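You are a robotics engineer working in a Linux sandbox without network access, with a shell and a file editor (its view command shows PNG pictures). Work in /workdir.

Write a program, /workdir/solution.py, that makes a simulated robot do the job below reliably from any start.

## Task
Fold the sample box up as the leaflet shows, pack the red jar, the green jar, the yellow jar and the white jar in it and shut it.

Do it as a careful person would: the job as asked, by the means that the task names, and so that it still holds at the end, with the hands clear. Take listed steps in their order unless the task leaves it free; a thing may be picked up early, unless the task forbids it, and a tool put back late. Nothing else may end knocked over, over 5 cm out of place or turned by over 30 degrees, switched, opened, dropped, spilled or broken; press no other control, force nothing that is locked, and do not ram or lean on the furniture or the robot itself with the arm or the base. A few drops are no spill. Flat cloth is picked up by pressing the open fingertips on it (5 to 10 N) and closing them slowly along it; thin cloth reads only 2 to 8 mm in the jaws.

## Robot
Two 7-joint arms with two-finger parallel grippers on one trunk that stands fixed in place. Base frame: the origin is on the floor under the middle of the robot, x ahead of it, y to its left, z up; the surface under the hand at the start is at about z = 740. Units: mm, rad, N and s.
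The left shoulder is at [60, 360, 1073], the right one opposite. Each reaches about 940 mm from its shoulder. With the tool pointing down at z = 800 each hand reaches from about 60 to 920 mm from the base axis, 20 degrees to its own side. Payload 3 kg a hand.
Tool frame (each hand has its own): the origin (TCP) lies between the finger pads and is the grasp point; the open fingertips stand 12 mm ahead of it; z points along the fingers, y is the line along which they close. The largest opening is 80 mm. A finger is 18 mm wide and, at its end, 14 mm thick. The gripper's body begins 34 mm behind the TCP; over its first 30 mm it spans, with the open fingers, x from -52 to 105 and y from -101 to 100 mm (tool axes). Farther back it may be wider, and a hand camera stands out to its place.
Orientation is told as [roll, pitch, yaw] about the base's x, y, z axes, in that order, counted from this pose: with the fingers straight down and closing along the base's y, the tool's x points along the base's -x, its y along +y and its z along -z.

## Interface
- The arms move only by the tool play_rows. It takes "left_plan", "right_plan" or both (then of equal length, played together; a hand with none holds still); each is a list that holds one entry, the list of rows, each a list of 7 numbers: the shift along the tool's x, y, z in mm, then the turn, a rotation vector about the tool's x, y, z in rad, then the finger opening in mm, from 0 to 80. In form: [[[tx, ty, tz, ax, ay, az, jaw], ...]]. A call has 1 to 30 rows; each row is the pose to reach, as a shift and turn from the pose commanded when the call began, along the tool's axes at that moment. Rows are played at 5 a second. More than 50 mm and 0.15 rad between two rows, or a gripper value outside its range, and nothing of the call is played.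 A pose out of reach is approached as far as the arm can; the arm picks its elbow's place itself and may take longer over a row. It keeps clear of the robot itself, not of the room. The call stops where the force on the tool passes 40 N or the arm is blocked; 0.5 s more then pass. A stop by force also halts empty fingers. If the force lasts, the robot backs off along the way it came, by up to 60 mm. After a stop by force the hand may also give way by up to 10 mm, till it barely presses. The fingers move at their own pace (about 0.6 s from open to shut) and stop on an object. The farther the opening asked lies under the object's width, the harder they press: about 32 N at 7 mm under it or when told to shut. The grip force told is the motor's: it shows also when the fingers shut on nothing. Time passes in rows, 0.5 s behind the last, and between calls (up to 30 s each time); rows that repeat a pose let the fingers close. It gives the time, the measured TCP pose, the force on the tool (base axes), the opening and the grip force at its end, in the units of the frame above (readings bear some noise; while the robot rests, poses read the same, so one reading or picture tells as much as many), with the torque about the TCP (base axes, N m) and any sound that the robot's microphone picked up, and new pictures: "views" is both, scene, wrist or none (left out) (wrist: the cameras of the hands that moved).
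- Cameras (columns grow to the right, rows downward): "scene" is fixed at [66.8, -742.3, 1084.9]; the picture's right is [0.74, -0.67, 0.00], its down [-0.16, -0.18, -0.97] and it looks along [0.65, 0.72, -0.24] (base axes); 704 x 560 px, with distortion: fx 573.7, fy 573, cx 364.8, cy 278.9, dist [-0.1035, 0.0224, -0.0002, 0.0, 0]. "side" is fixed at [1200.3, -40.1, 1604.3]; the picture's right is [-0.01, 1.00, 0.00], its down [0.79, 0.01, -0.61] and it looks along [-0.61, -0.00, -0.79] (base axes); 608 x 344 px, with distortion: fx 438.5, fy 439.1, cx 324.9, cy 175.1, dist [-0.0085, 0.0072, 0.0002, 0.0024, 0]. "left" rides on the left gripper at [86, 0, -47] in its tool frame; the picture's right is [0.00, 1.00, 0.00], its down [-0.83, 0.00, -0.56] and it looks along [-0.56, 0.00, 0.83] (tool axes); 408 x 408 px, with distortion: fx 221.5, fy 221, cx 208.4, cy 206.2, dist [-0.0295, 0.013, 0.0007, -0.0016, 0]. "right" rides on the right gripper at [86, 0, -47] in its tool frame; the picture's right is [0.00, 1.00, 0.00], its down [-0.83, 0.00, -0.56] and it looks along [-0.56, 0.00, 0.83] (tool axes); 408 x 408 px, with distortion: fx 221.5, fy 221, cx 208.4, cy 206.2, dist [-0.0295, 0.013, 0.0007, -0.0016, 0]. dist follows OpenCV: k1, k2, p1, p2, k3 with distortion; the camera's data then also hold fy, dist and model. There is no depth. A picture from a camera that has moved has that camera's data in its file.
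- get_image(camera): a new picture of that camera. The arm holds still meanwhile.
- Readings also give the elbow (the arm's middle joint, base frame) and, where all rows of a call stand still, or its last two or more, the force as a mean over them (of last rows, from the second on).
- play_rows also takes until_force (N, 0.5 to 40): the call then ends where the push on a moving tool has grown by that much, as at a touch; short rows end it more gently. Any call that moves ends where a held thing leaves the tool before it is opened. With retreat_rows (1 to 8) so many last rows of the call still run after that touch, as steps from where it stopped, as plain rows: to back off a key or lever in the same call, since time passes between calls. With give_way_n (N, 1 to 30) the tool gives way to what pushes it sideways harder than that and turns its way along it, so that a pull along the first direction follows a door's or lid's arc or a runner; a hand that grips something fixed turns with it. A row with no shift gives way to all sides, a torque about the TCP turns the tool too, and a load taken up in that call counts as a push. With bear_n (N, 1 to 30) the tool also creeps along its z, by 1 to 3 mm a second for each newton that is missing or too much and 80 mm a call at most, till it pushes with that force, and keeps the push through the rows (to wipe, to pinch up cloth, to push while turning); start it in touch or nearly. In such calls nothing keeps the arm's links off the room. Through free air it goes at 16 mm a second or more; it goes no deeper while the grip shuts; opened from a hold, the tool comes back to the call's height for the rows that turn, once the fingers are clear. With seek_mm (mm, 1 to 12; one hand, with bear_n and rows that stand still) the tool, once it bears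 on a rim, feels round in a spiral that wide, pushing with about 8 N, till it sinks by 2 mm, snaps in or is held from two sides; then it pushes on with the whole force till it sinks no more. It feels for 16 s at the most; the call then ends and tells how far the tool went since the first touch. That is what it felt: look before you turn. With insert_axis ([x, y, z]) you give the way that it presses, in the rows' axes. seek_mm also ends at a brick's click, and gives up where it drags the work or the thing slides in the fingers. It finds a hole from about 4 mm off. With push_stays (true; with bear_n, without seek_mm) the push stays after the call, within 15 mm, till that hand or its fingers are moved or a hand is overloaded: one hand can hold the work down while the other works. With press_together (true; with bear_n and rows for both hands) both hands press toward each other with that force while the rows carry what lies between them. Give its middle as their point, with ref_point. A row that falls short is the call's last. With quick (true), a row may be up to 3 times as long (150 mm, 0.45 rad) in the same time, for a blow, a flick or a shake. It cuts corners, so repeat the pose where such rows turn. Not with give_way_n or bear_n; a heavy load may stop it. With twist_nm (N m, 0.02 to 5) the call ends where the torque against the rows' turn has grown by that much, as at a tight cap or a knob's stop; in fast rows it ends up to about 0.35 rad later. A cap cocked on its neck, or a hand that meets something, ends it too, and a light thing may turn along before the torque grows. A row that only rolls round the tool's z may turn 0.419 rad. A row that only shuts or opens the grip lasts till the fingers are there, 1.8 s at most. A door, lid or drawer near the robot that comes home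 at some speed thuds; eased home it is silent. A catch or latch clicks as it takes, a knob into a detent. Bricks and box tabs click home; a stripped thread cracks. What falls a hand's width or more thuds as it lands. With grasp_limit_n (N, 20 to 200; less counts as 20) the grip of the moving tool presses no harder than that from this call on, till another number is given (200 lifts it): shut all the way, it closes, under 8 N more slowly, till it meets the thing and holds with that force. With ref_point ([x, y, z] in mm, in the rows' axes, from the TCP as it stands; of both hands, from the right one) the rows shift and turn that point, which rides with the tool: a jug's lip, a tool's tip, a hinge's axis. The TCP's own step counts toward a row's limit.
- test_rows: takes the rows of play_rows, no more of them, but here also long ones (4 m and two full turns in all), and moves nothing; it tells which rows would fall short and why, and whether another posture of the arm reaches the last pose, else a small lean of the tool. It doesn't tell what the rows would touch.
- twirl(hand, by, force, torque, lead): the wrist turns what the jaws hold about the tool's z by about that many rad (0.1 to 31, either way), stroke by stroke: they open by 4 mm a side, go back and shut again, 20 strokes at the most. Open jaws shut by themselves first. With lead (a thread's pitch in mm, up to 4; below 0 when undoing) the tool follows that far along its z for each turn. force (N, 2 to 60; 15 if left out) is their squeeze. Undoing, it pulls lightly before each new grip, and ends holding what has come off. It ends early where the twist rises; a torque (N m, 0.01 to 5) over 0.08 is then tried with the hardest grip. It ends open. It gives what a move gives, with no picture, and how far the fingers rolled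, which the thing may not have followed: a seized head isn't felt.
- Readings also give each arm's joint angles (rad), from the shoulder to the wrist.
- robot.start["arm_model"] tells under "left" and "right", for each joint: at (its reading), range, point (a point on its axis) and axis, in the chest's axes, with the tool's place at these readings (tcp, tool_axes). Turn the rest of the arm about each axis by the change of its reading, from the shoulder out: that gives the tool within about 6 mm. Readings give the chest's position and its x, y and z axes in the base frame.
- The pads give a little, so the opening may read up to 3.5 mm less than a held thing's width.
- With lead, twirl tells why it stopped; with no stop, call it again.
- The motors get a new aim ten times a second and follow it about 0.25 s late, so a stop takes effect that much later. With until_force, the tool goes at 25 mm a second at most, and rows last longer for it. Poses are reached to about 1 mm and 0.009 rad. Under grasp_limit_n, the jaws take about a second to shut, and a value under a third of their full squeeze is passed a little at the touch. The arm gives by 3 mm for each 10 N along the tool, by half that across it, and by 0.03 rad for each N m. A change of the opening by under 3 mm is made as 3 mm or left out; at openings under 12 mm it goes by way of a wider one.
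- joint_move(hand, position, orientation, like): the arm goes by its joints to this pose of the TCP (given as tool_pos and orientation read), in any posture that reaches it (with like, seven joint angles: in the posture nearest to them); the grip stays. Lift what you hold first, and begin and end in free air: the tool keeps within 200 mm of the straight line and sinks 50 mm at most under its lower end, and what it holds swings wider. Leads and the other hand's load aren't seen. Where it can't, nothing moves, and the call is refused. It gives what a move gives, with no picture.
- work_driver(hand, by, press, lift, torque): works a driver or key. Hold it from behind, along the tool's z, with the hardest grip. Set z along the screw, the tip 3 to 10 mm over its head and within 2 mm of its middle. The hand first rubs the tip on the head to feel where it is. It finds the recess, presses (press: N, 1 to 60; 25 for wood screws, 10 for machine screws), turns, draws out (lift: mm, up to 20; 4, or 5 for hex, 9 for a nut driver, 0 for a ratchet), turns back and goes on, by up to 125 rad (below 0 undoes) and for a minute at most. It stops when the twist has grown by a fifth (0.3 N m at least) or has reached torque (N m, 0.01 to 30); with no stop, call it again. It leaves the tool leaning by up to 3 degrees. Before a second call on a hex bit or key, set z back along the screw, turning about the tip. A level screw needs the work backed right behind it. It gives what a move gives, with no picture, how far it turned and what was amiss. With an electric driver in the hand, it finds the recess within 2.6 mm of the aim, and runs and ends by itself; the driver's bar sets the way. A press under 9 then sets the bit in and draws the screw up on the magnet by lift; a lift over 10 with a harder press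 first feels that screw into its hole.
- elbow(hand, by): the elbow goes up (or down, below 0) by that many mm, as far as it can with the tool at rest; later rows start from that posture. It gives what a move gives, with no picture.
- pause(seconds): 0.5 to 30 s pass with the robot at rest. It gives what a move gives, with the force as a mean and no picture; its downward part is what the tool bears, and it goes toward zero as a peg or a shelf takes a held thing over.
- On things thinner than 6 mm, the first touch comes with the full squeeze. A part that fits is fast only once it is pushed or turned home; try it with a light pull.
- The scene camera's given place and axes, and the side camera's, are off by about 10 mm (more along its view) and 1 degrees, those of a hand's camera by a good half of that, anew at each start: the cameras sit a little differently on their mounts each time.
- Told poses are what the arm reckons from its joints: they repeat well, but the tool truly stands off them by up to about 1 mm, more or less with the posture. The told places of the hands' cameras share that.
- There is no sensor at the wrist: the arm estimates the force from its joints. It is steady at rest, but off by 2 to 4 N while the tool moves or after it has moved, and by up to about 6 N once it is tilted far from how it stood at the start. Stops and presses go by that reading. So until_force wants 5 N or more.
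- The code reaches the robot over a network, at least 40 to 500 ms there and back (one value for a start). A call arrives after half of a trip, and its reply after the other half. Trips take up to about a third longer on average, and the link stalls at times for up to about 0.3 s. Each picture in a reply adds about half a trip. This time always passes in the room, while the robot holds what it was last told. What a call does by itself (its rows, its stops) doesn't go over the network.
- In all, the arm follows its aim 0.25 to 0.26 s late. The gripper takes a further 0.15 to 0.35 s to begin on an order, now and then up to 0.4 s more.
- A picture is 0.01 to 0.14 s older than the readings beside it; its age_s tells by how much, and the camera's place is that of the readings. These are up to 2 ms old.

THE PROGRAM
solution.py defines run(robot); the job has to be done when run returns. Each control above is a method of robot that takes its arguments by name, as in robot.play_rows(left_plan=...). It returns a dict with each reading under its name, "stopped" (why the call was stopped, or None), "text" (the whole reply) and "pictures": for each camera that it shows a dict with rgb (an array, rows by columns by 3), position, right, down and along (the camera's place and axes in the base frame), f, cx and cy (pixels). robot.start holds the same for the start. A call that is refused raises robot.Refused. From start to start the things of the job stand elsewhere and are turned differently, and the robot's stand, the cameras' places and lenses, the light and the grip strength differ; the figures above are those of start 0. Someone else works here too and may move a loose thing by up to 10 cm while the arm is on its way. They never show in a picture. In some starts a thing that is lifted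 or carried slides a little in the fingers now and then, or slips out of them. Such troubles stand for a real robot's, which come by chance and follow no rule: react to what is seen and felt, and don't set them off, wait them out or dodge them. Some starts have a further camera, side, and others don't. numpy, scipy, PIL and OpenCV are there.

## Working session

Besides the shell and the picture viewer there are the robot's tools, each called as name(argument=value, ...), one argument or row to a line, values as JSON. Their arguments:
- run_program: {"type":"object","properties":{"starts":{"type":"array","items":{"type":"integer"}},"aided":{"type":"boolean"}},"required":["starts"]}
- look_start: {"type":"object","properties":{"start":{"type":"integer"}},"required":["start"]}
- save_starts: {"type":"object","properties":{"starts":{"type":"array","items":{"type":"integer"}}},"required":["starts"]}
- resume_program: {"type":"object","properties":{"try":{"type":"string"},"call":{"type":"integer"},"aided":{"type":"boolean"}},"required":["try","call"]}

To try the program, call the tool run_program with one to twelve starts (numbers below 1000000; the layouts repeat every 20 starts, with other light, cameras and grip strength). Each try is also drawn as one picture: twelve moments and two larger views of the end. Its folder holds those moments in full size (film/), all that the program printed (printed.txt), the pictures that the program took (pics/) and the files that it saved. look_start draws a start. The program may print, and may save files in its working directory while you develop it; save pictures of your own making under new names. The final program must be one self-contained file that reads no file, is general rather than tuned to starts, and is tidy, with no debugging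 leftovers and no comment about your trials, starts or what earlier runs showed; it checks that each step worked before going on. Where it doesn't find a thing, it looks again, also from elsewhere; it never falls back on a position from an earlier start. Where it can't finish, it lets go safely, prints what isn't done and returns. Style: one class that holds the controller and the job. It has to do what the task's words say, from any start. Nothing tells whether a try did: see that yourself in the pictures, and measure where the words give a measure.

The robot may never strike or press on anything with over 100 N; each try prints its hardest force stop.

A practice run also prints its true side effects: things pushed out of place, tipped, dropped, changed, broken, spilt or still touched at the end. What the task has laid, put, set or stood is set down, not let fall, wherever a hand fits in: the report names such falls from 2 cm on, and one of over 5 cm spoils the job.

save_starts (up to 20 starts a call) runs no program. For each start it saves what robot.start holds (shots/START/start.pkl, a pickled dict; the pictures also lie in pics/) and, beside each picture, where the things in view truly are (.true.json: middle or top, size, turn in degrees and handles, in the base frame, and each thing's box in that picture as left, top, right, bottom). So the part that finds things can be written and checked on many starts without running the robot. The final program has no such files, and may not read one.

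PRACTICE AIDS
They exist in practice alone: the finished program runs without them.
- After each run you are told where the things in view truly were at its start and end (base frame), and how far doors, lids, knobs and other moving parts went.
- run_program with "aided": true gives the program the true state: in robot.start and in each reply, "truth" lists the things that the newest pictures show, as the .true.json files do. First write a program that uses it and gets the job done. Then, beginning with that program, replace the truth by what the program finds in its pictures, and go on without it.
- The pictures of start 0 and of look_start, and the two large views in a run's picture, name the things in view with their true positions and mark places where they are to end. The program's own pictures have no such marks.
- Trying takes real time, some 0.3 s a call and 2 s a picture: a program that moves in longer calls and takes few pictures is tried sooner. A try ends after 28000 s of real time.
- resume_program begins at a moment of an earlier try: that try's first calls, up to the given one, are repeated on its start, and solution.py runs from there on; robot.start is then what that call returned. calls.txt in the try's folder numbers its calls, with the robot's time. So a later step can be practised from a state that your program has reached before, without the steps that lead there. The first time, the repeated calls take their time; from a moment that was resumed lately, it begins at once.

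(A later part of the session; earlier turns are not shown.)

```bash
cd /workdir && sed -n 1,380p src/d_job.py
```

```text
    # ------------------------------------------------------------------ placing the box

    def rolled(self):
        return self.angles['front'] > 75 and self.angles['inner'] > 65

    def rocked(self):
        return bool(self.angles['base'])

    def loose_jars(self):
        return {name: place for name, place in self.jars.items() if not self.is_packed(name)}

    def work_place(self, needs):
        """The box's pose in which both arms reach it, and how much farther out it may stand.

        Each need is (how far the work reaches out beyond the box's middle, from Y, to Y).
        """
        edge, depth = self.free_table()
        x = handy = max(520, edge + 115)
        far_out, leftward, reach, ahead = (0, -85, 730, 140) if self.rolled() else (125, 150, 720, 260)
        for _ in range(2):
            lowest = SHOULDER['left'][1] - leftward - np.sqrt(max(reach ** 2 - (x + far_out - SHOULDER['left'][0]) ** 2, 0))
            highest = min([-50] + [jar[1] - ahead for jar in self.loose_jars().values() if abs(jar[0] - x) < 230])
            y = max(min(self.pose[1], highest - 5), lowest + 5)
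            ys = y - self.cells[0, :, 1]
            limit = min(depth[(ys > a) & (ys < b)].min() - out for out, a, b in (*needs, (152, -215, 215), (142, 215, 320)))
            x = max(min(handy, limit - 6), edge + 80)
        return vec(x, y, 180), np.clip(limit - x, 6, 20)

    def make_room(self, *needs):
        """Slides the box to its place of work, with nothing in the hands' way."""
        for _ in range(6):
            target, leeway = self.work_place(needs)
            self.clear_way(target)
            off = self.pose - target
            if -np.clip(target[0] - 500, 8, 20) < off[0] < leeway and abs(off[1]) < 9 and abs(off[2]) < 3.5:
                return
            (self.drag if self.rolled() else self.slide)(target)
            self.look()
        raise RuntimeError('the box does not slide into place')

    def in_the_way(self, place, target):
        """Whether a jar at this place would meet the box on its way to the target, or the hands at work there."""
        point = vec(*place, TABLE)
        x, y, _ = np.abs(self.to_box(point, target) - 60 * Y)
        if x < 182 and y < (185 if self.rolled() else 308):
            return True
        for f in np.linspace(0.1, 1, 10):
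            x, y, _ = self.to_box(point, self.pose + f * (target - self.pose))
            reaches = [(90, -80)] if self.rolled() else [(138, -133), (83, -191)]
            if any(np.hypot(max(abs(x) - half, 0), max(end - y, 0)) < JAR_RADIUS + 3 and y < 340 for half, end in reaches):
                return True
        return False

    def clear_way(self, target):
        """Sets the jars that are in the way aside."""
        names = [name for name, place in self.loose_jars().items() if self.in_the_way(place, target)]
        for name in names:
            spot = next((spot for spot in self.free_spots(self.jars[name])
                         if self.gap(spot, name) > 85 and not self.in_the_way(spot - (0, 45), target)), None)
            if spot is None:
                raise RuntimeError(f'there is no room to set the {name} jar aside')
            self.set_down(spot, self.pick_up(name), lift=45)
        if names:
            self.look()

    def slide(self, target):
        """Presses on both ends of the blank and draws it over the table."""
        points = {'left': vec(0, -165, CARD), 'right': vec(0, 160, CARD)}
        tools = {'left': self.within_reach('left', points['left'], lean(0, -8) @ FRONT), 'right': lean(0, 4) @ BACK}

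        def ways(poses, up):
            return {hand: [self.at(points[hand] + Z * up, tools[hand], self.foot(tools[hand]), 0, pose) for pose in poses]
                    for hand in HANDS}

        def between_hands():
            left, right = (self.measured(hand)[0] for hand in HANDS)
            return vec(*(left + right)[:2] / 2, np.degrees(np.arctan2(*(left - right)[1::-1])))
        self.move(ways([self.pose], 60))
        self.check_unmoved(*HANDS)
        self.move(ways([self.pose], 3), step=12)
        self.move(ways([self.pose], 0), step=0.6, rest=1)
        self.move(ways([self.pose], 0), rest=4, bear_n=8)
        way = target - self.pose
        way += np.clip(way * 0.3, (-5, -2, -1), (2, 2, 1))      # the arms and the pads give a little
        before = between_hands()
        with contextlib.suppress(RuntimeError):                 # if the fingertips judder, see how far the box came
            self.move(ways([self.pose + f * way for f in np.linspace(0.2, 1, 5)], 0), step=6, rest=1, bear_n=8)
        self.pose = self.pose + between_hands() - before

    def drag(self, target):
        """Takes the box by its rolled wall, lowers it onto its floor if it has rocked back, and draws it over the table."""
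        def at_wall(tilt, up=0, jaw=None, pose=None):
            rock = turn(X, -tilt)
            return self.at(HINGE + rock @ vec(0, -150, 34.5 + up), rock @ NEAR, jaw=jaw, pose=pose)
        tilt, way = self.angles['base'], target - self.pose
        self.move({'left': at_wall(tilt, 75, 50), 'right': self.at((0, 330, 250), BACK)})
        self.check_unmoved('left')
        self.go('left', at_wall(tilt), step=12)
        if not 4 < self.grip('left', 0) < 15:
            raise RuntimeError('the rolled wall is not between the fingers')
        self.go('left', [at_wall(a) for a in np.arange(tilt, 0, -3)]
                + [at_wall(0, pose=self.pose + f * way) for f in np.linspace(0, 1, 6)], step=8, rest=1)
        self.pose, self.angles['base'] = target, 0
        self.grip('left', 50)

    # ------------------------------------------------------------------ folding one panel

    def find_edge(self, hand, edge, outward, tool):
        """Feels for a flat panel's free edge with the side of the closed fingertips; gives where it is."""
        foot = self.foot(tool, toward=-outward)
        outside = edge + 8 * outward
        self.settle(hand, self.at(outside + 20 * Z, tool, foot, 0))
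        self.settle(hand, self.at(outside + 2.5 * Z, tool, foot), step=6)
        sag, ride = 0.4 * (outward[0] > 0), 1.0 * (outward[0] < 0)      # an arm sags reaching out and rides up drawing in
        if self.go(hand, self.at(outside + (1 + sag) * Z, tool, foot), step=0.35, until_force=5):
            self.go(hand, self.shifted(hand, 0.7 * Z, jaw=0))
        if not self.touch(hand, self.shifted(hand, -16 * outward - ride * Z)):
            raise RuntimeError("a panel's edge was not felt")
        return self.aimed(hand, foot)

    def lift_edge(self, hand, edge, outward, length, tool, top, press, creep=0.06, dwell=3):
        """Presses against a flat panel's edge and lifts it by friction, so that it stays a little off the table.

        Gives where on the box the edge was felt.
        """
        foot = self.foot(tool, toward=-outward)
        found = self.find_edge(hand, edge, outward, tool)
        felt = found - self.give() @ turn(Z, self.pose[2])
        self.go(hand, self.at(found - press * outward, tool, foot), step=2)
        position, orientation = self.measured(hand)
        too_high = (position + orientation @ foot)[2] - TABLE - 0.8
        if too_high > 0.6:      # the edge would slip off the fingertips
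            found = found - min(too_high, 2) * Z
            self.go(hand, [self.at(found + out * outward, tool, foot) for out in (1.5, 1.5, -press)], step=2)
        crease = found - length * outward
        self.go(hand, [self.at(crease + (length - press - creep * a) * swing(outward, a)[0], tool, foot)
                       for a in np.arange(2, top + 0.1, 3)], step=8, rest=5 * dwell)
        self.go(hand, self.shifted(hand, 22 * outward + 4 * Z), step=8)
        self.follow_holder()
        return felt

    def bend(self, hand, name, place, length, tool, goal, radius, dwell=7):
        """Bends a panel that stands off the table over to `goal` degrees and lets it spring back."""
        outward, start = PANELS[name][2], self.angles[name]
        foot, crease = self.foot(tool, toward=-outward), vec(*place, CARD / 2)
        self.farther[name] += 5 * (start > 48)      # it has been bent before and has sprung back too far
        goal += self.farther[name]
        floor = 2 + (tool @ (foot - self.foot(tool)))[2]
        drop = max(crease[2] + length * np.sin(np.radians(min(start, 16))) - floor, 1)

        def point(a):
            along, normal = swing(outward, a)
            if a >= 90:
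                return crease + radius * along + 1.5 * normal
            return (crease + (length - np.interp(a, (40, 80), (2.5, 0))) * along + np.interp(a, (40, 80), (0, 1.5)) * normal
                    - Z * np.interp(a, (16, 30, 90), (drop, max(drop, 12), length - radius)))
        outside = point(start) + 11 * outward
        outside[2] = floor if start < 24 else outside[2] - 2
        self.go(hand, self.at(outside * (1, 1, 0) + 75 * Z, tool, foot, 0))
        self.go(hand, self.at(outside + 20 * Z, tool, foot))
        self.go(hand, self.at(outside, tool, foot), step=8)
        if start < 24 and self.touch(hand, self.at(outside - 15 * outward, tool, foot)):
            crease += outward * ((self.aimed(hand, foot) - crease) @ outward - length * np.cos(np.radians(15)))
        first = 15 if start < 24 else start - 3
        self.go(hand, [self.at(point(a), tool, foot) for a in np.linspace(first, goal, int((goal - first) / 6) + 2)], step=10)
        self.wait(dwell)
        self.go(hand, [self.at(point(a), tool, foot) for a in np.linspace(goal, 0.45 * goal, 6)], step=14)
        self.go(hand, self.shifted(hand, 6 * outward + 45 * Z))
        self.angles[name] = max(start, 0.63 * (goal - 12))

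    def crease(self, hand, name, place, length, tool, goal, radius, dwell=7):
        """Lifts a panel off the table if it still lies flat, and bends it over."""
        outward = PANELS[name][2]
        if self.angles[name] < 10:
            edge = vec(*place, 0) + length * outward
            self.go(hand, self.at(edge + 10 * outward + 85 * Z, tool, jaw=0))
            self.lift_edge(hand, edge, outward, length, tool, top=40, press=4.3)
            self.angles[name] = 17
        self.bend(hand, name, place, length, tool, goal, radius, dwell)

    # ------------------------------------------------------------------ the leaflet's steps

    def hold_end(self, hand, y=167):
        self.hold(hand, (0, END[hand] * y, CARD), at_own_end(hand, 18), 80)

    def start_side(self, side, sign, hand):
        self.make_room(*[(245, 0, 130)] * (sign < 0))
        self.hold_end(OTHER[hand], 64)
        self.go(hand, self.at((sign * 150, END[hand] * 110, 100), at_own_end(hand, 12), jaw=0))
        self.crease(hand, side + ' side', (sign * 86.5, END[hand] * 55), 53.5, at_own_end(hand, 12), 62, 43, dwell=4)

    def stand_side(self, side, sign, hand):
        self.make_room(*[(245, -45, 60)] * (sign < 0))
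        self.hold_end(OTHER[hand])
        self.bend(hand, side + ' side', (sign * 86.5, END[hand] * 10), 53.5, at_own_end(hand, 8), 138, 43)

    def fold_ear(self, name, sx, hand):
        """Sweeps an ear of a standing side inward, while the other hand holds the box's other end."""
        sy = END[hand]
        fingers = np.array([(9 * a, 14 * b, 0) for a in (-1, 1) for b in (-1, 1)])

        def pose(a, up=0):
            along, normal = (turn(Z, sx * sy * a) @ way for way in (sy * Y, sx * X))
            tool = lean(sx * np.interp(a, (45, 100), (17, 0)), sy * np.interp(a, (-10, 40), (8, 16))) @ NEAR
            corners = fingers @ tool.T
            height = np.interp(a, (30, 60, 100), (5, 9, 18)) + up - corners[:, 2].min()
            beside = 1.5 - (corners @ normal).min()
            return self.at(vec(sx * 88, sy * 73.2, height) + 38 * along + beside * normal, tool, jaw=0)
        self.make_room(*[(172, -215, 215)] * (sx < 0))
        self.hold_end(OTHER[hand])
        self.go(hand, pose(-18, 75))
        self.go(hand, pose(-18), step=15)
        self.go(hand, [pose(a) for a in np.linspace(-5, 150, 20)], step=12)
        self.wait(6)
        self.go(hand, [pose(a) for a in np.linspace(150, 72, 7)], step=14)
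        self.go(hand, pose(72, 70))
        self.angles[name] = 87

    def look_at_ear(self, name, hand):
        self.look(['near side'], ['far side'], [name])
        if self.angles[name] > 25:
            self.read_ear(name, self.views[HANDS.index(hand)])

    def pinch_near_side(self):
        """Takes the near side between the right hand's fingers and holds it upright."""
        def pose(a, back=0, jaw=None):
            tilt = lean(90 - a, 0)
            tool = tilt @ at_own_end('right', 30)
            return self.at(vec(86.5, 40, 1.5) + 30.5 * tilt[:, 2] - back * tool[:, 2], tool, jaw=jaw)
        start = min(self.angles['near side'], 89)
        self.go('right', pose(start, 70, 36))
        self.check_unmoved('right')
        self.go('right', pose(start), step=15)
        if not 1 < self.grip('right', 0) < 7:
            raise RuntimeError('the near side is not between the fingers')
        self.go('right', [pose(a) for a in np.linspace(start, 89, 5)], rest=2)
        self.angles['near side'] = 89
        self.holder, self.held_at, self.push = 'right', self.measured('right')[0], 0

    def front_edge(self, front=None, inner=None):
        """The way from the front wall's crease to the tips of the tabs, as they stand or at these angles."""
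        if front is None:
            front, inner = self.angles['front'], self.angles['inner']
        return 53.5 * swing(-Y, front)[0] + 60.5 * swing(-Y, front + 2 * inner)[0]

    def lift_front(self):
        """Lifts the front wall off the table and looks how high its edge stays."""
        felt = self.lift_edge('left', vec(48, -191, 0), -Y, 113, NEAR, top=53, press=2, creep=0.1, dwell=2)
        pose = vec(*self.to_base(Y * np.clip(felt[1] + 189.5, -2.5, 2.5))[:2], self.pose[2])
        self.go('left', self.at((48, -170, 130), NEAR, jaw=80), rest=1)
        views = self.photos(['left'])
        self.angles['inner'] = 2.5
        self.read_creases(views, ['front'], {'front': 8})
        self.fit(views, ['front'])
        self.pose = pose
        if self.front_edge()[2] < 11:
            raise RuntimeError('the front wall has stayed on the table')

    def push_front(self, edges, overlap, last, buckled):
        """Pushes with the back of one finger just under each (edge, slope) of the inner wall, then on through `last`."""
        def slant(y, z):
            """The finger leans back to get under the wall, but never so far that the hand could meet a jar."""
            return min(0.5 * z, 40) if buckled else min(0.45 * z, np.interp(y, (-100, -45), (28, 0)))

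        def pose(y, z, back=0, up=0):
            x, jaw = np.interp(y, (-110, -40), (48, 0)), np.interp(y, (-160, -110), (0, 50 if buckled else 64))
            return self.at((x, y - back, z + up), lean(0, -slant(y, z)) @ NEAR, vec(0, -jaw / 2 - 14, 12), jaw)
        way = []
        for edge, slope in edges:
            point = vec(0, -76.5, CARD / 2) + edge
            _, y, z = point - overlap * swing(-Y, max(90 - slant(point[1], point[2] - 10), slope))[0]
            way.append((y, max(z, 3.5)))
        self.go('left', [pose(*way[0], 20, up) for up in (70, 20)])
        self.go('left', pose(*way[0], 16), step=8)
        self.go('left', [pose(*point) for point in way + last], step=6)

    def raise_front(self):
        """Pushes the front wall up against the ears and the inner wall on over them.

        The card clings to the finger, which therefore keeps its distance from the crease, or the wall would buckle.
        """
        edge = self.front_edge()
        first = min(np.degrees(np.arctan2(edge[2], -edge[1])), 80)
        edges = [((np.linalg.norm(edge) - 1.5 + 0.03 * (a - first)) * swing(-Y, a)[0], a) for a in np.arange(first, 91, 4)]
        self.push_front(edges, 11, [(-62, 98), (-50, 93), (-40, 86), (-30, 76), (-24, 68), (-20, 61)], buckled=False)
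        self.close_wall()

    def raise_buckled_front(self):
        """Once the top crease has given, the inner wall folds over first, and the second finger stands the front wall up."""
        first, edges = min(self.angles['front'], 50), []
        for front in np.arange(first, 51, 4):
            loaded = np.interp(front, (13, 43, 50), (30, 58, 75)) * (front > first)
            bend = min(max(2 * self.angles['inner'], loaded), 130 - front)
            edges.append((self.front_edge(front, bend / 2), front + bend))
        self.push_front(edges, 15, [(-72, 78), (-58, 78), (-50, 82), (-39, 87), (-25, 89)], buckled=True)
        self.go('left', self.astride(-79.5, -37, 50), step=3, rest=2)
        self.close_wall(first=24)

    def astride(self, outside, inside, height):
        """The left hand over the front wall, with the inner faces of its fingers at these two Y."""
        return self.at((0, (inside + outside) / 2, height), NEAR, jaw=inside - outside)

    def close_wall(self, first=8):
        """One finger presses the inner wall down while the other comes up behind the front wall; then both push it home."""
        for a in range(first, 65, 8):
            along, normal = swing(Y, -a)
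            _, inside, z = vec(0, -74, WALL) + np.interp(a, (8, 56), (38, 46)) * along - 2 * normal
            self.go('left', self.astride(-79.5 - np.interp(a, (16, 32), (18, 0)) * (first == 8), inside, z), step=3, rest=2)
        self.seat_tabs()

    def seat_tabs(self):
        """Pinches the two walls together, then lets a lighter pinch slip down them till the tabs click into their slots."""
        for light in (8, 6, 7):
            for jaw in (23, 19, 15, 11):
                self.go('left', self.astride(-79.5, jaw - 79.5, 18 - 0.08 * jaw), step=3, rest=3)
            for _ in range(4):              # the tabs may catch on the floor; each new pinch lets them ride on
                self.go('left', self.at((0, -74.3, 18), NEAR, jaw=0), rest=4)
                width = self.reading['left_gripper_width']
                if width < 4:
                    raise RuntimeError('the rolled wall is not between the fingers')
                if width < 11:
                    break
                self.grip('left', width + 3)
            self.go('left', self.at((0, -74, 13), NEAR), step=0.7)
            self.grip('left', light)
            self.go('left', self.at((0, -74, 1), NEAR), step=0.6, rest=5)
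            if self.clicks >= 2:
                self.grip('left', 20)
                self.go('left', self.at((0, -74, -2), NEAR), step=0.6, rest=10)     # the palm levels the wall's top
                return
            self.grip('left', 16)

    def roll_front(self):
        """Rolls the front wall over the ears, while the right hand holds the box by its near side."""
        self.make_room()
        self.go('left', self.at((48, -215, 110), NEAR, jaw=0))
        self.pinch_near_side()
        if self.front_edge()[2] < 13:
            self.lift_front()
        if self.angles['inner'] < 7:
            self.raise_front()
        else:
            self.raise_buckled_front()
        self.grip('left', 40)
        self.go('left', self.shifted('left', 90 * Z))
        self.grip('right', 36)
        position, orientation = self.aim['right']
        self.go('right', (position - 90 * orientation[:, 2], orientation, None))
        self.angles.update(ROLLED)

    def look_at_wall(self):
        if self.clicks >= 2:
            self.angles.update(ROLLED)
            self.look()
        else:
            self.look(['front', 'inner'], ['near side'], ['far side'])

    def lock_tabs(self):
        """Takes the rolled wall between the fingers once more to seat its tabs."""
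        self.go('left', self.astride(-94, -24, 90))
        self.check_unmoved('left')
        self.go('left', self.astride(-94, -24, 20), step=8)
        self.go('left', [self.astride(-79.5, -40, 20), self.astride(-79.5, -52, 16)], step=2)
        self.seat_tabs()
        self.grip('left', 40)
        self.go('left', self.shifted('left', 90 * Z))

    def lid_slope(self):
        """The angle of the line from the back wall's crease to the lid's end."""
        return self.angles['back'] + 0.73 * self.angles['lid']

    def hold_lid(self, distance):
        """Presses the lid on the table, so far from the back wall's crease; if that wall is up, the box rocks back."""
        arc = [HINGE + distance * swing(Y, a)[0] for a in np.arange(self.angles['back'] - self.angles['base'] + 20, 5, -4)]
        self.hold('left', (0, HINGE[1] + distance, CARD), lean(0, -18) @ FRONT, 46, by_way_of=arc)

    def lift_flap(self):
        self.go('right', [self.at((0, 335, 120), lean(0, 10) @ BACK, jaw=0), self.at((0, 327, 85), NEAR)])
        self.lift_edge('right', vec(0, 317, 0), Y, 44.5, NEAR, top=46, press=4.3)
        self.angles['flap'] = 20
```

```bash
cd /workdir && sed -n 380,744p src/d_job.py; cat src/z_dev.py
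```

```text
        self.angles['flap'] = 20

    def flap_edge(self, back, lid, flap):
        """Where the flap's free edge is at these angles of the back wall, the lid and the flap."""
        slopes = np.cumsum([back, lid, flap])
        return HINGE + sum(length * swing(Y, a)[0] for length, a in zip((53, 143, 44.7), slopes))

    def at_flap(self, angles, depth, jaw, slant=90):
        """The right hand with the flap's edge so deep between its fingers; if they are open, lying on the lower one."""
        tool = lean(0, min(slant, 90 - sum(angles))) @ NEAR
        edge = self.flap_edge(*angles) - 35 * X         # off the middle, where the arms keep farther apart
        return self.at(edge + CARD / 2 * swing(Y, sum(angles))[1] * (jaw > 0), tool, vec(0, -jaw / 2, 12 - depth), jaw)

    def scoop_flap(self):
        """Gets one finger under the flap's edge, lifts till the flap lies along it, and shuts the fingers on the flap.

        The edge clings to the finger and stays about as deep as it is met. Gives that depth and the lid's slope.
        """
        start = vec(self.angles['back'], self.angles['lid'], 20)
        bent, end = start + (0, 0, 16), np.maximum(start + (4, 0, 0), (14, 9, 32))
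        depth = np.clip(self.flap_edge(*start)[2] - 6, 11, 18)
        position, orientation, _ = self.at_flap(start, depth - 2, 80, slant=20)
        outside = position + 10 * turn(Z, self.pose[2]) @ Y
        self.go('right', [(outside + up * Z, orientation, 80) for up in (70, 20)])
        self.lid_lifted = True
        self.go('right', [(place, orientation, None) for place in (outside, position)]
                + [self.at_flap(bent + f * (end - bent), depth, 80, slant=20 + 15 * f) for f in np.linspace(0, 1, 4)], step=5)
        self.go('right', [self.at_flap(end, depth, jaw) for jaw in (80, 40, 3, 0)], step=10, rest=3)
        if not 1 < self.reading['right_gripper_width'] < 10:
            raise RuntimeError('the flap is not between the fingers')
        return depth, end[0] + 0.73 * end[1]

    def raise_back_wall(self):
        """Draws the lid up by its flap till the back wall stands against the ears, and eases it back."""
        self.make_room()
        if self.lid_slope() < 3 and self.angles['flap'] < 13:
            self.hold_lid(76)
            self.lift_flap()
            self.look(['flap'])
            if self.angles['flap'] < 13:
                raise RuntimeError('the flap has stayed on the table')
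        self.hold('left', (0, -74, WALL), lean(0, -30) @ FRONT, 70, 25)
        depth, first = self.scoop_flap()
        taut = [self.at_flap((a, 0, np.interp(a, (27, 107), (31, -6))), depth - np.interp(a, (27, 60), (0, 6)), 0)
                for a in np.linspace(first + 5, 107, 16)]      # a slack lid would bend at its own crease instead
        self.go('right', taut, step=15)
        if self.reading['right_gripper_width'] < 1:
            raise RuntimeError('the flap slipped from the fingers')
        self.go('right', [self.at_flap((a, 0, np.interp(a, (42, 107), (50, -6))), depth - 1, 0)
                          for a in range(102, 41, -6)], step=20)
        self.grip('right', 50)
        self.go('right', self.shifted('right', 50 * Z))
        self.angles.update(back=34, lid=4, flap=20)

    def fold_in(self, name):
        """Folds a wing or the flap in, with the table backing the lid."""
        tool = lean(0, 20) @ BACK
        self.make_room(*[(236, 205, 305)] * (name == 'far wing'))
        self.hold_lid(85)
        if name == 'flap':
            if self.angles[name] < 15:
                self.lift_flap()
            self.bend('right', name, (0, 272.5), 44.5, tool, 122, 33)
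        else:
            self.crease('right', name, (82 * PANELS[name][2][0], 243), 45.5, tool, 158, 32)
        self.go('right', self.at((0, 330, 200), BACK))
        self.rise(18)
        self.go('left', self.shifted('left', 50 * Z), step=5)

    # ------------------------------------------------------------------ the jars

    def is_packed(self, name):
        """Whether a jar stands in the box, clear of where the wings and the flap come down."""
        if name not in self.jars or not self.rolled() or self.axis[name][2] < 1:
            return False
        x, y, _ = self.to_box(vec(*self.jars[name], TABLE))
        return abs(x) < 57 and -42 < y < 56

    def gap(self, place, name):
        """How far a place is from the middle of the nearest other jar."""
        return min([np.linalg.norm(place - other) for key, other in self.jars.items() if key != name] + [np.inf])

    def free_spots(self, near):
        """Spots on the table, on the left hand's side, in order of their distance from a place."""
        edge, _ = self.free_table()
        table = cv2.blur((self.bare | self.covered).astype(np.float32), (21, 21)) > 0.9
        x, y = self.cells[..., 0], self.cells[..., 1]
        spots = self.cells[table & (x > max(edge + 70, 400)) & (x < 700) & (y > 0) & (x % 12 == 0) & (y % 12 == 0)]
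        return sorted(spots, key=lambda spot: np.linalg.norm(spot - near))

    def grip_for(self, name):
        """The left hand's orientation (base frame) in which its fingers keep clearest of the other jars and the box."""
        place, axis = self.jars[name], self.axis[name]
        yaws = range(-30, 151, 10) if axis[2] else (np.degrees(np.arctan2(axis[1], axis[0])) + vec(30, 120)) % 180 - 30

        def room(yaw):
            gaps = [48]
            for finger in (place + s * 35 * turn(Z, yaw)[:2, 0] for s in (-1, 1)):
                x, y, _ = np.abs(self.to_box(vec(*finger, TABLE)))
                gaps += [self.gap(finger, name), abs(max(x - 85, y - 74)) - 5 + JAR_RADIUS]
            return min(gaps) - 0.02 * abs(yaw - 10)
        tool = turn(Z, max(yaws, key=room) + 180 - self.pose[2]) @ FRONT
        return turn(Z, self.pose[2]) @ self.within_reach('left', self.to_box(vec(*place, TABLE)), tool)

    def hover(self, name, height):
        """Brings the open left hand over a jar and takes a picture."""
        tool = self.grip_for(name)
        self.go('left', [(vec(*self.jars[name], TABLE + z), tool, 60) for z in (max(height, 100), height)], step=30, rest=1)
        return self.photos(['left'])[0]

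    def come_over(self, name):
        """Follows a jar, wherever it has got to, till the left hand is right over it."""
        for _ in range(5):
            self.rise(120)
            places = ((540, 230), self.pose[:2] + (0, 90), (640, 300), (440, 400), (620, 80))
            if name not in self.jars and not any(self.sight(name, *self.look_down({'left': place}, 330)) for place in places):
                break
            expected = self.jars[name]
            if self.sight(name, self.hover(name, 135)) and np.linalg.norm(self.jars[name] - expected) < 15:
                return
        raise RuntimeError(f'the {name} jar is not to be seen')

    def grasp(self, name):
        """Takes the jar under the left hand; gives the orientation that it is held in."""
        tool, place = self.grip_for(name), vec(*self.jars[name], TABLE + GRASP)
        self.go('left', [(vec(*place[:2], self.aim['left'][0][2]), tool, 60), (place + 26 * Z, tool, 60)], step=25)
        if self.touch('left', (place, tool, 60), force=8) or not 25 < self.grip('left', 0) < 42:
            raise RuntimeError(f'the {name} jar is not between the fingers')
        self.carried = name
        return tool

    def pick_up(self, name):
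        """Takes a jar with the left hand, standing it up first if it has fallen over; gives the hand's orientation."""
        doubted = np.zeros(2)
        for _ in range(8):
            self.come_over(name)
            place = self.jars[name]
            if self.axis[name][2] < 1:
                self.stand_up(name)
            elif np.linalg.norm(place - doubted) < 4:
                return self.grasp(name)
            else:
                match, seen = self.find_jar(name, self.hover(name, 58))
                if match > 0.35 and np.linalg.norm(seen - place) < 5:
                    return self.grasp(name)
                doubted = place
        raise RuntimeError(f'the {name} jar does not stand where it was seen')

    def set_down(self, place, tool, floor=0, lift=0):
        """Carries the held jar to a place, lowers it till it stands, and lets go."""
        spot = vec(*place, TABLE + GRASP + floor)
        position, orientation = self.aim['left']
        height = max(position[2], TABLE + GRASP + lift)
        self.go('left', [(vec(*position[:2], height), orientation, 0), (vec(*place, height), tool, 0)], step=25)
        stands = self.touch('left', (spot - 3 * Z, tool, 0), force=7)
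        if stands and self.aim['left'][0][2] > spot[2] + 16:
            self.go('left', (vec(*place, height), tool, 0), step=15)
            raise RuntimeError(f'something is under the {self.carried} jar')
        self.jars[self.carried], self.carried = vec(*place), None
        self.go('left', self.shifted('left', 0.7 * Z))
        self.grip('left', 47)
        self.go('left', self.shifted('left', 90 * Z), step=25)

    def stand_up(self, name):
        """Rolls a fallen jar a quarter turn over its rim; if the hand has no room to lean there, carries it elsewhere first."""
        place, axis = self.jars[name], self.axis[name]
        box = np.vstack([points[0, 0, :, :2] for points in self.shape(self.pose, self.angles).values()])
        _, depth = self.free_table()

        def room(spot):
            reach = 240 - abs(np.linalg.norm(spot - SHOULDER['left']) - 495)
            beyond = depth[np.abs(self.cells[0, :, 1] - spot[1]) < 110].min() - spot[0] - 70
            return min(self.gap(spot, name), np.linalg.norm(box - spot, axis=1).min(), reach, beyond, 130)
        spot = max(self.free_spots(place), key=room, default=place)
        if room(place) < room(spot) - 10:
            self.set_down(spot, self.grasp(name), lift=72)
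            return
        way = X[:2] if axis[2] else axis[:2]
        sign = 1 if way @ turn(Z, 150)[:2, 0] > 0 else -1
        level = turn(Z, np.degrees(np.arctan2(*sign * way[::-1]))) @ NEAR
        first, last = (24, -46) if sign > 0 else (46, -24)      # the camera keeps the hand from leaning far to its side

        def pose(slant, height, jaw=None):
            tool = lean(*slant * way) @ level
            return vec(*place, TABLE + height) - 3 * tool[:, 2], tool, jaw
        self.go('left', [pose(0, 130, 60), pose(first, 110), pose(first, 50)], step=30)
        if self.touch('left', pose(first, JAR_RADIUS), force=8) or not 34 < self.grip('left', 0) < 42:
            raise RuntimeError(f'the fallen {name} jar is not between the fingers')
        self.go('left', [pose(first, 30), pose(last, 30)], step=10)
        self.touch('left', pose(last, JAR_RADIUS), force=7)
        self.grip('left', 47)
        self.wait(1)
        self.go('left', pose(last, 110), step=20)

    def all_packed(self, names):
        return all(map(self.is_packed, names))

    def pack(self):
        """Sets the first jar that is not yet packed into a free place in the box."""
        name = next(itertools.filterfalse(self.is_packed, JARS))
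        others = [self.to_box(vec(*self.jars[other], TABLE))[:2] for other in JARS if other != name and self.is_packed(other)]

        def room(slot):
            gaps = [0]
            for other in others:
                gaps += [np.linalg.norm(slot - other) - 44, *(np.linalg.norm(slot + (x, 0) - other) - 28 for x in (-30, 30))]
            return min(gaps)

        def handy(spot):
            ahead = -self.to_box(vec(*spot, TABLE))[1]
            return min(self.gap(spot, name), 80, ahead / 2, 780 - np.linalg.norm(spot - SHOULDER['left']))
        slots = [vec(x, y) for y in (26, -22) for x in (-32, 32)]
        slot = max(slots + [vec(x, y) for y in range(-34, 39, 6) for x in range(-40, 41, 5)], key=room)
        self.go('right', self.at((0, 325, 170), BACK))      # out of the left forearm's way
        tool = self.pick_up(name)
        if tool[2, 2] > -0.997:         # held aslant, at the edge of the arm's reach: take it anew at a handier spot
            self.set_down(max(self.free_spots(self.jars[name]), key=handy), tool, lift=45)
            self.pick_up(name)
        self.set_down(self.to_base(vec(*slot, 0))[:2], turn(Z, self.pose[2]) @ FRONT, floor=CARD, lift=72)

    def check_packed(self):
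        """Looks into the box from above and keeps as packed only the jars that are seen standing there."""
        self.look()
        self.go('left', self.at((0, 10, 190), FRONT, jaw=80), rest=1)
        view, = self.photos(['left'])
        for name in filter(self.is_packed, JARS):
            self.sight(name, view)

    # ------------------------------------------------------------------ shutting the lid

    def behind_lid(self, back, lid, distance, slant, jaw):
        """The right hand's leading fingertip on the lid's outer face, at these angles and so far from the lid's crease."""
        along, normal = swing(Y, back + lid)
        tool = lean(0, slant) @ NEAR
        point = HINGE + 53 * swing(Y, back)[0] + distance * along
        return self.at(point + normal * (1.5 + 7 * abs(tool[:, 1] @ normal)), tool, vec(0, jaw / 2 + 7, 12), jaw)

    def cupping(self, gap, back=90):
        """The wide open right hand: one finger behind the back wall, the other on the lid, open by `gap` degrees."""
        a, recline = np.radians(gap), turn(X, back - 90)
        slant = gap + np.degrees(np.arcsin((1.5 - 1.8 * np.sin(a) + 10.5 * np.cos(a)) / 80))
        return self.at(HINGE + recline @ vec(0, 1.8, 42.5), recline @ lean(0, slant) @ NEAR, vec(0, -40, 12), 80)

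    def raise_lid(self):
        """Pushes the lid up from behind till the back wall stands, then on over the box."""
        first = np.clip(self.lid_slope() - 9, 17, 65)
        approach = ((first + 8, 197), (first, 162), (first, 127))
        self.go('right', [self.behind_lid(a, 0, distance, 48, 0) for a, distance in approach])
        self.go('right', [self.behind_lid(a, 0, np.interp(a, (40, 90), (127, 119)), np.interp(a, (50, 90), (48, 55)),
                                          np.interp(a, (50, 90), (0, 80))) for a in np.linspace(first + 4, 90, 13)], step=15)
        self.go('right', [self.behind_lid(90, a, np.interp(a, (0, 35), (119, 86)), np.interp(a, (0, 35), (55, 61)), 80)
                          for a in range(0, 31, 6)], step=15)
        self.go('right', [self.cupping(gap) for gap in (55, 50, 45, 40, 36, 32)], step=5)

    def return_lid(self):
        """Brings a lid that has been creased and has sprung open over the box again."""
        start = vec(self.angles['back'], self.angles['lid'])
        back = min(start[0] + (130 - start.sum()) / 1.75, 90)       # both creases give under one finger
        end, start = vec(back, 130 - back), start - 8
        self.go('right', [self.behind_lid(*start, distance, 50, 80) for distance in (170, 100)], step=25)
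        self.go('right', [self.behind_lid(*start + f * (end - start), 100 - 12 * f, 50, 80)
                          for f in np.linspace(0, 1, 10)], step=10)
        self.go('right', [self.cupping(90 - end[1] + f * (end[1] - 58), back + f * (90 - back))
                          for f in np.linspace(0, 1, 6)], step=5)

    def tuck_flap(self, tool):
        """Bends the flap in with the left hand and lowers it behind the front wall; tells whether the lid then came down."""
        def pushing(gap, droop):
            along, normal = swing(Y, 180 + droop)
            edge = vec(0, 76.5, 54.5) + 143 * swing(Y, 180 - gap)[0]
            return self.at(edge + 26 * along + (1.5 + 9 * abs(tool[:, 0] @ normal)) * normal, tool, jaw=70)
        self.go('right', [self.cupping(gap) for gap in (28, 24)], step=5)
        position, orientation, _ = pushing(24, 36)
        self.go('left', [(position - 25 * turn(Z, self.pose[2])[:, 1], orientation, None), pushing(24, 36)], step=10)
        self.go('left', [pushing(24, droop) for droop in (42, 48, 54, 60, 66, 72, 78, 82, 86)], step=5)
        gaps = (22, 20, 18, 16.5, 15.5)
        self.move({'left': [pushing(gap, np.interp(gap, (15.5, 24), (88, 86))) for gap in gaps],
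                   'right': [self.cupping(gap) for gap in gaps]}, step=3)
        self.go('left', [self.shifted('left', (0, -12, 2)), self.shifted('left', (0, -60, 30))], step=6)
        return not self.go('right', [self.cupping(gap) for gap in (12, 8, 5, 3)], step=2, until_force=22)

    def shut(self):
        creased = self.angles['lid'] > 26       # by an earlier try
        if not creased:
            self.make_room()
        tool = lean(0, -70) @ BACK      # nearly level, so that the lid can come down over the hand
        self.rise(270)
        self.take_posture('left', self.at((0, -150, 270), tool), wrist=(1.6, 1.1, 0.7))
        self.hold('left', (0, -70, WALL), tool, 70, 13)
        self.go('right', self.at((0, 330, 230), lean(0, 30) @ NEAR, jaw=0))
        (self.return_lid if creased else self.raise_lid)()
        self.angles.update(back=90, lid=90, flap=88)
        self.aim['left'] = self.measured('left')
        self.settle('left', [self.shifted('left', (0, -5, 12)), self.shifted('left', (0, -45, 20))], step=10)
        if not any(self.tuck_flap(tool) for _ in range(3)):
            raise RuntimeError('the lid catches on something')
        self.go('right', [self.cupping(gap) for gap in (1.5, 0.3)], step=2, until_force=20)
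        self.wait(5)
        self.go('right', [self.shifted('right', (0, 3, 3)), self.shifted('right', (0, 10, 60))], step=4)

    def is_shut(self):
        return self.angles['back'] > 78 and self.angles['back'] + self.angles['lid'] > 172.5

    # ------------------------------------------------------------------ the job

    def steps(self):
        """Each step: what it is for, what does it, what measures the outcome, and whether it is done."""
        def measuring(*groups):
            return partial(self.look, *groups)

        def above(angle, crease):
            return lambda: self.angles[crease] > angle
        yield 'find the blank', self.survey, lambda: None, lambda: bool(self.views)
        sides = (('near', 1, 'left'), ('far', -1, 'right'))      # with the hand whose arm keeps clear of the other there
        for side, sign, hand in sides:
            yield (f'lift the {side} side', partial(self.start_side, side, sign, hand),
                   measuring([side + ' side']), above(23, side + ' side'))
        for side, sign, hand in reversed(sides):
            yield (f'stand the {side} side up', partial(self.stand_side, side, sign, hand),
                   measuring([side + ' side']), above(70, side + ' side'))
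        for (side, sign, _), (end, hand) in itertools.product(sides, (('back', 'right'), ('front', 'left'))):
            ear = f'{side} {end} ear'
            yield (f'fold the {ear} in', partial(self.fold_ear, ear, sign, hand),
                   partial(self.look_at_ear, ear, hand), above(70, ear))
        yield 'roll the front wall over the ears', self.roll_front, self.look_at_wall, self.rolled
        yield 'lock the tabs', self.lock_tabs, self.look_at_wall, lambda: self.clicks >= 2
        yield 'raise the back wall', self.raise_back_wall, measuring(['flap']), above(22, 'back')
        for name, least in (('far wing', 87), ('near wing', 87), ('flap', 60)):
            yield f'fold the {name} in', partial(self.fold_in, name), measuring([name]), above(least, name)
        yield 'set the box on its floor', lambda: self.drag(self.pose), self.look, lambda: not self.rocked()
        for count, name in enumerate(JARS, 1):
            yield f'pack the {name} jar', self.pack, self.check_packed, partial(self.all_packed, JARS[:count])
        yield 'shut the lid', self.shut, self.look, self.is_shut

    def succeeds(self, what, action):
        """Whether an action runs to its end; if not, the hands let go. Pictures that show nothing usable end it, too."""
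        try:
            action()
        except (RuntimeError, ValueError, LookupError, cv2.error, self.robot.Refused) as trouble:
            print(f'{what}: {trouble}')
            self.let_go()
            return False
        return True

    def achieve(self, what, act, measure, done):
        """Works at one step till its outcome is seen; gives up after five tries or if nothing can be seen."""
        for _ in range(5):
            if done():
                return True
            self.succeeds(what, act)
            if not (self.succeeds(what, measure) or self.succeeds(what, measure)):
                return False
        return done()

    def run(self):
        steps = list(self.steps())
        for number, step in enumerate(steps):
            if not self.achieve(*step):
                print('Not done:', '; '.join(what for what, *_ in steps[number:]))
                return
        print('The box is folded, packed and shut.')


def run(robot):
    BoxPacker(robot).run()


# ---- development only
import pickle, traceback
SHORT = {'left side':'far side','right side':'near side','left front ear':'far front ear','right front ear':'near front ear','left back ear':'far back ear','right back ear':'near back ear','front wall':'front','inner wall':'inner','back wall':'back','lid':'lid','left lid wing':'far wing','right lid wing':'near wing','lid flap':'flap'}
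def ab(n): return ''.join(w[0] for w in n.split()) if ' ' in n else n[:3]
def fm(v,n=1): return '('+','.join(f'{x+0:.{n}f}' for x in v)+')'
class Spy:
    def __init__(s, robot, dev): s.r=robot; s.dev=dev; s.start=robot.start; s.Refused=robot.Refused; s.n=0
    def __getattr__(s, k):
        def f(**kw):
            s.n+=1; r=getattr(s.r,k)(**kw); d=s.dev
            for t in r.get('truth') or []: d.T[t['name']]=t; d.Tn[t['name']]=s.n
            st=r.get('stopped')
            who='<'.join(f.name for f in traceback.extract_stack()[-2:-7:-1] if f.name not in('move','go','<lambda>','run'))
            open('trace.txt','a').write(f"{s.n} {r.get('t')} {k} {who} "+' '.join(f"{h[0].upper()}{fm(d.to_box(np.array(r[h+'_tool_pos'])))}F{fm(np.array(r[h+'_wrist_force'])@turn(Z,d.pose[2]),0)}w{r[h+'_gripper_width']:.0f}q{r[h+'_joint angles'][2]:.1f}" for h in HANDS if h+'_tool_pos' in r)+f" {(st or '')[:90]} {r.get('heard') or ''}\n")
            if 'left_joint angles' in r: open('joints.txt','a').write(f"{s.n} "+' '.join(str(x) for h in HANDS for x in r[h+'_joint angles'])+'\n')
            for l in str(r.get('text')).splitlines():
                if l and not re.match(r'(t:|left_|right_|chest|stops so|stopped|heard|(left|right) joints allow|(left|right) hand out of reach|truth|picture)',l) and k!='get_image': d.log('  NOTE',who,l[:150])
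            if st and 'changed' not in st: d.log('  stop',who,st[:100])
            tx=str(r.get('text'))
            if 'out of reach' in tx and k!='elbow': d.log('  TEXT',who,[l.replace('out of reach, approached as far as the arm can','')[:120] for l in tx.splitlines() if 'out of reach' in l])
            if r.get('heard'): d.log('  heard',r['heard'])
            return r
        return f
class Dev(BoxPacker):
    def __init__(s, robot):
        s.T={}; s.Tn={}; s.q=None; s.jm={}; super().__init__(Spy(robot,s))
    def log(s,*a): open('log.txt','a').write(f"[{s.robot.n} {s.reading.get('t',0):.0f}s] "+' '.join(map(str,a))+'\n')
    def fit(s,*a,**k): s.q=super().fit(*a,**k); return s.q
    def find_jar(s,n,v):
        r=super().find_jar(n,v); s.jm[n]=r[0]; return r
    def sight(s,n,v):
        r=super().sight(n,v); t=s.T.get(n+' jar')
        s.log('  there',n,round(v['origin'][2]-787),r,'%.2f'%s.jm[n],fm(s.jars[n]-t['centre'][:2]) if t and n in s.jars else '',fm(s.axis[n]) if s.axis[n][2]<1 else ''); return r
    def stand_up(s,n): s.log('  STAND',n,fm(s.jars[n],0),fm(s.axis[n])); super().stand_up(n)
    def report(s,tag,creases=()):
        o=f'{tag} q{s.q:.2f} {fm(s.pose,0)}'; b=s.T.get('sample box')
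        if b: o+=f" err{fm((s.pose[:2]-b['centre'][:2])@turn(Z,s.pose[2])[:2,:2])}y{(s.pose[2]-b['yaw']+180)%360-180:.1f}"+(f" tilt{b['tilt']}" if b['tilt'] else '')
        for k,v in SHORT.items():
            t=s.T.get('sample box '+k,{}).get('now')
            if v in creases or (t is not None and s.Tn['sample box '+k]>=s.robot.n-1 and abs(t-s.angles[v])>7): o+=f" {ab(v)}={s.angles[v]:.0f}"+(f"/{t:.0f}" if t is not None else '')
        s.log(o)
        pickle.dump({k:getattr(s,k) for k in KEEP},open(f'state_{s.robot.n:03d}.pkl','wb'))
    def jarlog(s):
        s.log('  jars',*[f"{n[0]}{fm(p-s.T[n+' jar']['centre'][:2],0) if n+' jar' in s.T else fm(p,0)}" for n,p in s.jars.items()])
    def survey(s):
        try: super().survey()
        finally:
            s.report('survey'); e,d=s.free_table(); s.log('  mount',*[fm(m) for m in s.mount.values()],'edge',e,'depth',fm(d[40:230:20],0)); s.jarlog()
    def look(s,*g,**k):
        try: super().look(*g,**k)
        finally: s.report('look',[c for x in g for c in x]+['back','lid']*s.lid_lifted); s.rocked() and s.log('  ROCKED',round(s.angles['base']))
    def read_ear(s,n,v):
        super().read_ear(n,v); s.report('look',[n])
    def push_front(s,*a,**k):
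        s.log('  edge',fm(s.front_edge()[1:]+(-76.5,1.5),0),fm([s.angles['front'],s.angles['inner']],0),'q%.2f'%(s.q or 0)); super().push_front(*a,**k)
    def drag(s,t): s.log('  drag',fm(t,0)); super().drag(t)
    def slide(s,t): s.log('  slide',fm(t,0)); super().slide(t)
    def set_down(s,p,*a,**k): s.log('  set',s.carried,fm(p,0)); super().set_down(p,*a,**k)
    def let_go(s):
        import sys; s.log('  TROUBLE',sys.exc_info()[1]); super().let_go()
    def steps(s):
        for what,act,m,done in list(super().steps())[FIRST:LAST]:
            def a(what=what,act=act,n=itertools.count()): s.log('==',what,next(n) or ''); act()
            yield what,a,m,done
KEEP=('clicks','mount','table_warmth','bare','covered','pose','angles','jars','axis','lid_lifted')
FIRST,LAST,STATE=0,99,None
def run(robot):
    d=Dev(robot)
    if STATE:
        import base64,zlib
        for k,v in pickle.loads(zlib.decompress(base64.b64decode(STATE))).items(): setattr(d,k,v)
    d.run(); d.log('end')
```

```bash
cd /workdir && sed 's/DY/3.5/' /tmp/e1.txt | dev/x runs/087_start46/state_276.pkl; tail -15 solution.py | cut -c1-150
```

```text
STATE=b'eJztnF1oZGcZx2c2k826ZsWFVSoiFBeXtMKqaG1BJaERWh12LwKiVt3tJJnsSTuZhMnEdcGtQZuNKQcq9uyNeiF6sdDeWBAVQXaRXix4Uy9K74oVxN4IVtReWKjztU125ny8H8/HOZn/D3
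def tr(s,tag,*names,cam='scene'):
    s.robot.get_image(camera=cam); r=s.reading
    s.log(tag,*[f"{ab(n)}={s.T.get('sample box '+n,{}).get('now')}" for n in names],*[f"{h[0].upper()}{fm(s.to_box(s.measured(h)[0]))}F{fm(np.array(r[
def experiment(s):
    s.angles['flap']=20
    s.pose=s.pose+(0,3.5,0)
    s.make_room=lambda *a:None
    sc=s.scoop_flap
    def f():
        r=sc(); tr(s,'scooped','back wall','lid','lid flap'); return r
    s.scoop_flap=f
    s.raise_back_wall()
    s.look(['flap'])
Dev.run=experiment
```

resume_program(
  try="087_start46",
  call=276,
  aided=true,
)

```text
start 46: the program ran to its end; ended at 584 s after 20 calls; force stops 0; side effects: none; picture: runs/099_start46/film.png
truly, at the start (base frame, mm): sample box middle [577.0, -138.0, 741.0], turned -151.0 degrees; red jar middle [685.0, 312.0, 755.0], turned 26.0 degrees; sample box inside top [577.0, -140.0, 743.0], turned -151.0 degrees; green jar middle [659.0, 214.0, 755.0], turned -39.0 degrees; yellow jar middle [526.0, 193.0, 755.0], turned -99.0 degrees; white jar middle [666.0, 142.0, 755.0], turned 10.0 degrees; sample box right side middle [478.0, -194.0, 741.0], turned to -0.0 degrees (shut 90.0, open 0.0); sample box right back ear middle [528.0, -283.0, 741.0], turned to 0.0 degrees (shut 90.0, open 0.0); sample box right front ear middle [428.0, -105.0, 741.0], turned to -0.0 degrees (shut 90.0, open 0.0); sample box back wall middle [627.0, -228.0, 741.0], turned to -0.0 degrees (shut 90.0, open 0.0); sample box front wall middle [526.0, -48.0, 741.0], turned to -0.0 degrees (shut 90.0, open 0.0); sample box wall top middle [511.0, -22.0, 741.0], turned to -0.0 degrees (shut 90.0, open 0.0); sample box right lid wing middle [588.0, -367.0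, 741.0], turned to 0.0 degrees (shut 90.0, open 0.0); sample box inner wall middle [497.0, 3.0, 741.0], turned to -0.0 degrees (shut 90.0, open 0.0); sample box left side middle [675.0, -83.0, 741.0], turned to -0.0 degrees (shut 90.0, open 0.0); sample box lid middle [675.0, -314.0, 741.0], turned to 0.0 degrees (shut 90.0, open 0.0)
truly, at the end (base frame, mm): sample box middle [522.0, -121.0, 741.0], turned -180.0 degrees; red jar middle [685.0, 312.0, 755.0], turned 26.0 degrees; sample box inside top [522.0, -123.0, 743.0], turned -180.0 degrees; green jar middle [659.0, 214.0, 755.0], turned -39.0 degrees; yellow jar middle [526.0, 193.0, 755.0], turned -99.0 degrees; white jar middle [666.0, 142.0, 755.0], turned 10.0 degrees; sample box lid flap middle [523.0, -375.0, 867.0], turned to 18.5 degrees (shut 90.0, open 0.0); sample box lid middle [523.0, -302.0, 810.0], turned to -0.2 degrees (shut 90.0, open 0.0); sample box left lid wing middle [625.0, -304.0, 812.0], turned to 0.3 degrees (shut 90.0, open 0.0); sample box right lid wing middle [421.0, -305.0, 812.0], turned to 0.2 degrees (shut 90.0, open 0.0); sample box wall top middle [522.0, -48.0, 795.0], turned to 86.6 degrees (shut 90.0, open 0.0); sample box front wall middle [522.0, -44.0, 768.0], turned to 89.5 degrees (shut 90.0, open 0.0); sample box inner wall middle [522.0, -52.0, 769.0], turned to 92.6 degrees (shut 90.0, open 0.0); sample box right front ear middle [465.0, -48.0, 768.0], turned to 89.6 degrees (shut 90.0, open 0.0); sample box left front ear middle [580.0, -48.0, 768.0], turned to 89.6 degrees (shut 90.0, open 0.0); sample box back wall middle [523.0, -220.0, 756.0], turned to 33.7 degrees (shut 90.0, open 0.0)
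truly, parts that move: sample box right side turns from 90 (shut) to 0 (open) degrees: -0 at the start, -0 to 89.1 on the way, 89.1 at the end; sample box right back ear turns from 90 (shut) to 0 (open) degrees: 0 at the start, 0 to 87.3 on the way, 87.3 at the end; sample box right front ear turns from 90 (shut) to 0 (open) degrees: -0 at the start, -0 to 90.6 on the way, 89.6 at the end; sample box back wall turns from 90 (shut) to 0 (open) degrees: -0 at the start, -0 to 33.7 on the way, 33.7 at the end; sample box front wall turns from 90 (shut) to 0 (open) degrees: -0 at the start, -0 to 90.5 on the way, 89.5 at the end; sample box wall top turns from 90 (shut) to 0 (open) degrees: -0 at the start, -0 to 86.6 on the way, 86.6 at the end; sample box right lid wing turns from 90 (shut) to 0 (open) degrees: 0 at the start, 0 to 0.2 on the way, 0.2 at the end; sample box inner wall turns from 90 (shut) to 0 (open) degrees: -0 at the start, -0 to 92.6 on the way, 92.6 at the end
```

```bash
cd /workdir && cat runs/099_start46/log.txt | cut -c1-200; sed 's/DY/-3.5/' /tmp/e1.txt | dev/x runs/087_start46/state_276.pkl
```

```text
[10 560s] scooped bw=None lid=8.6 lf=27.7 L(-2.6,-72.7,69.3)F(4,-7,25)w70.2 R(-34.9,285.6,107.6)F(-4,1,-0)w3.8
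[20 583s] look q0.97 (522,-121,180) err(-0.4,0.3)y0.3 bac=35/34 lid=-1/-0 fla=17/18
[20 583s] end
```

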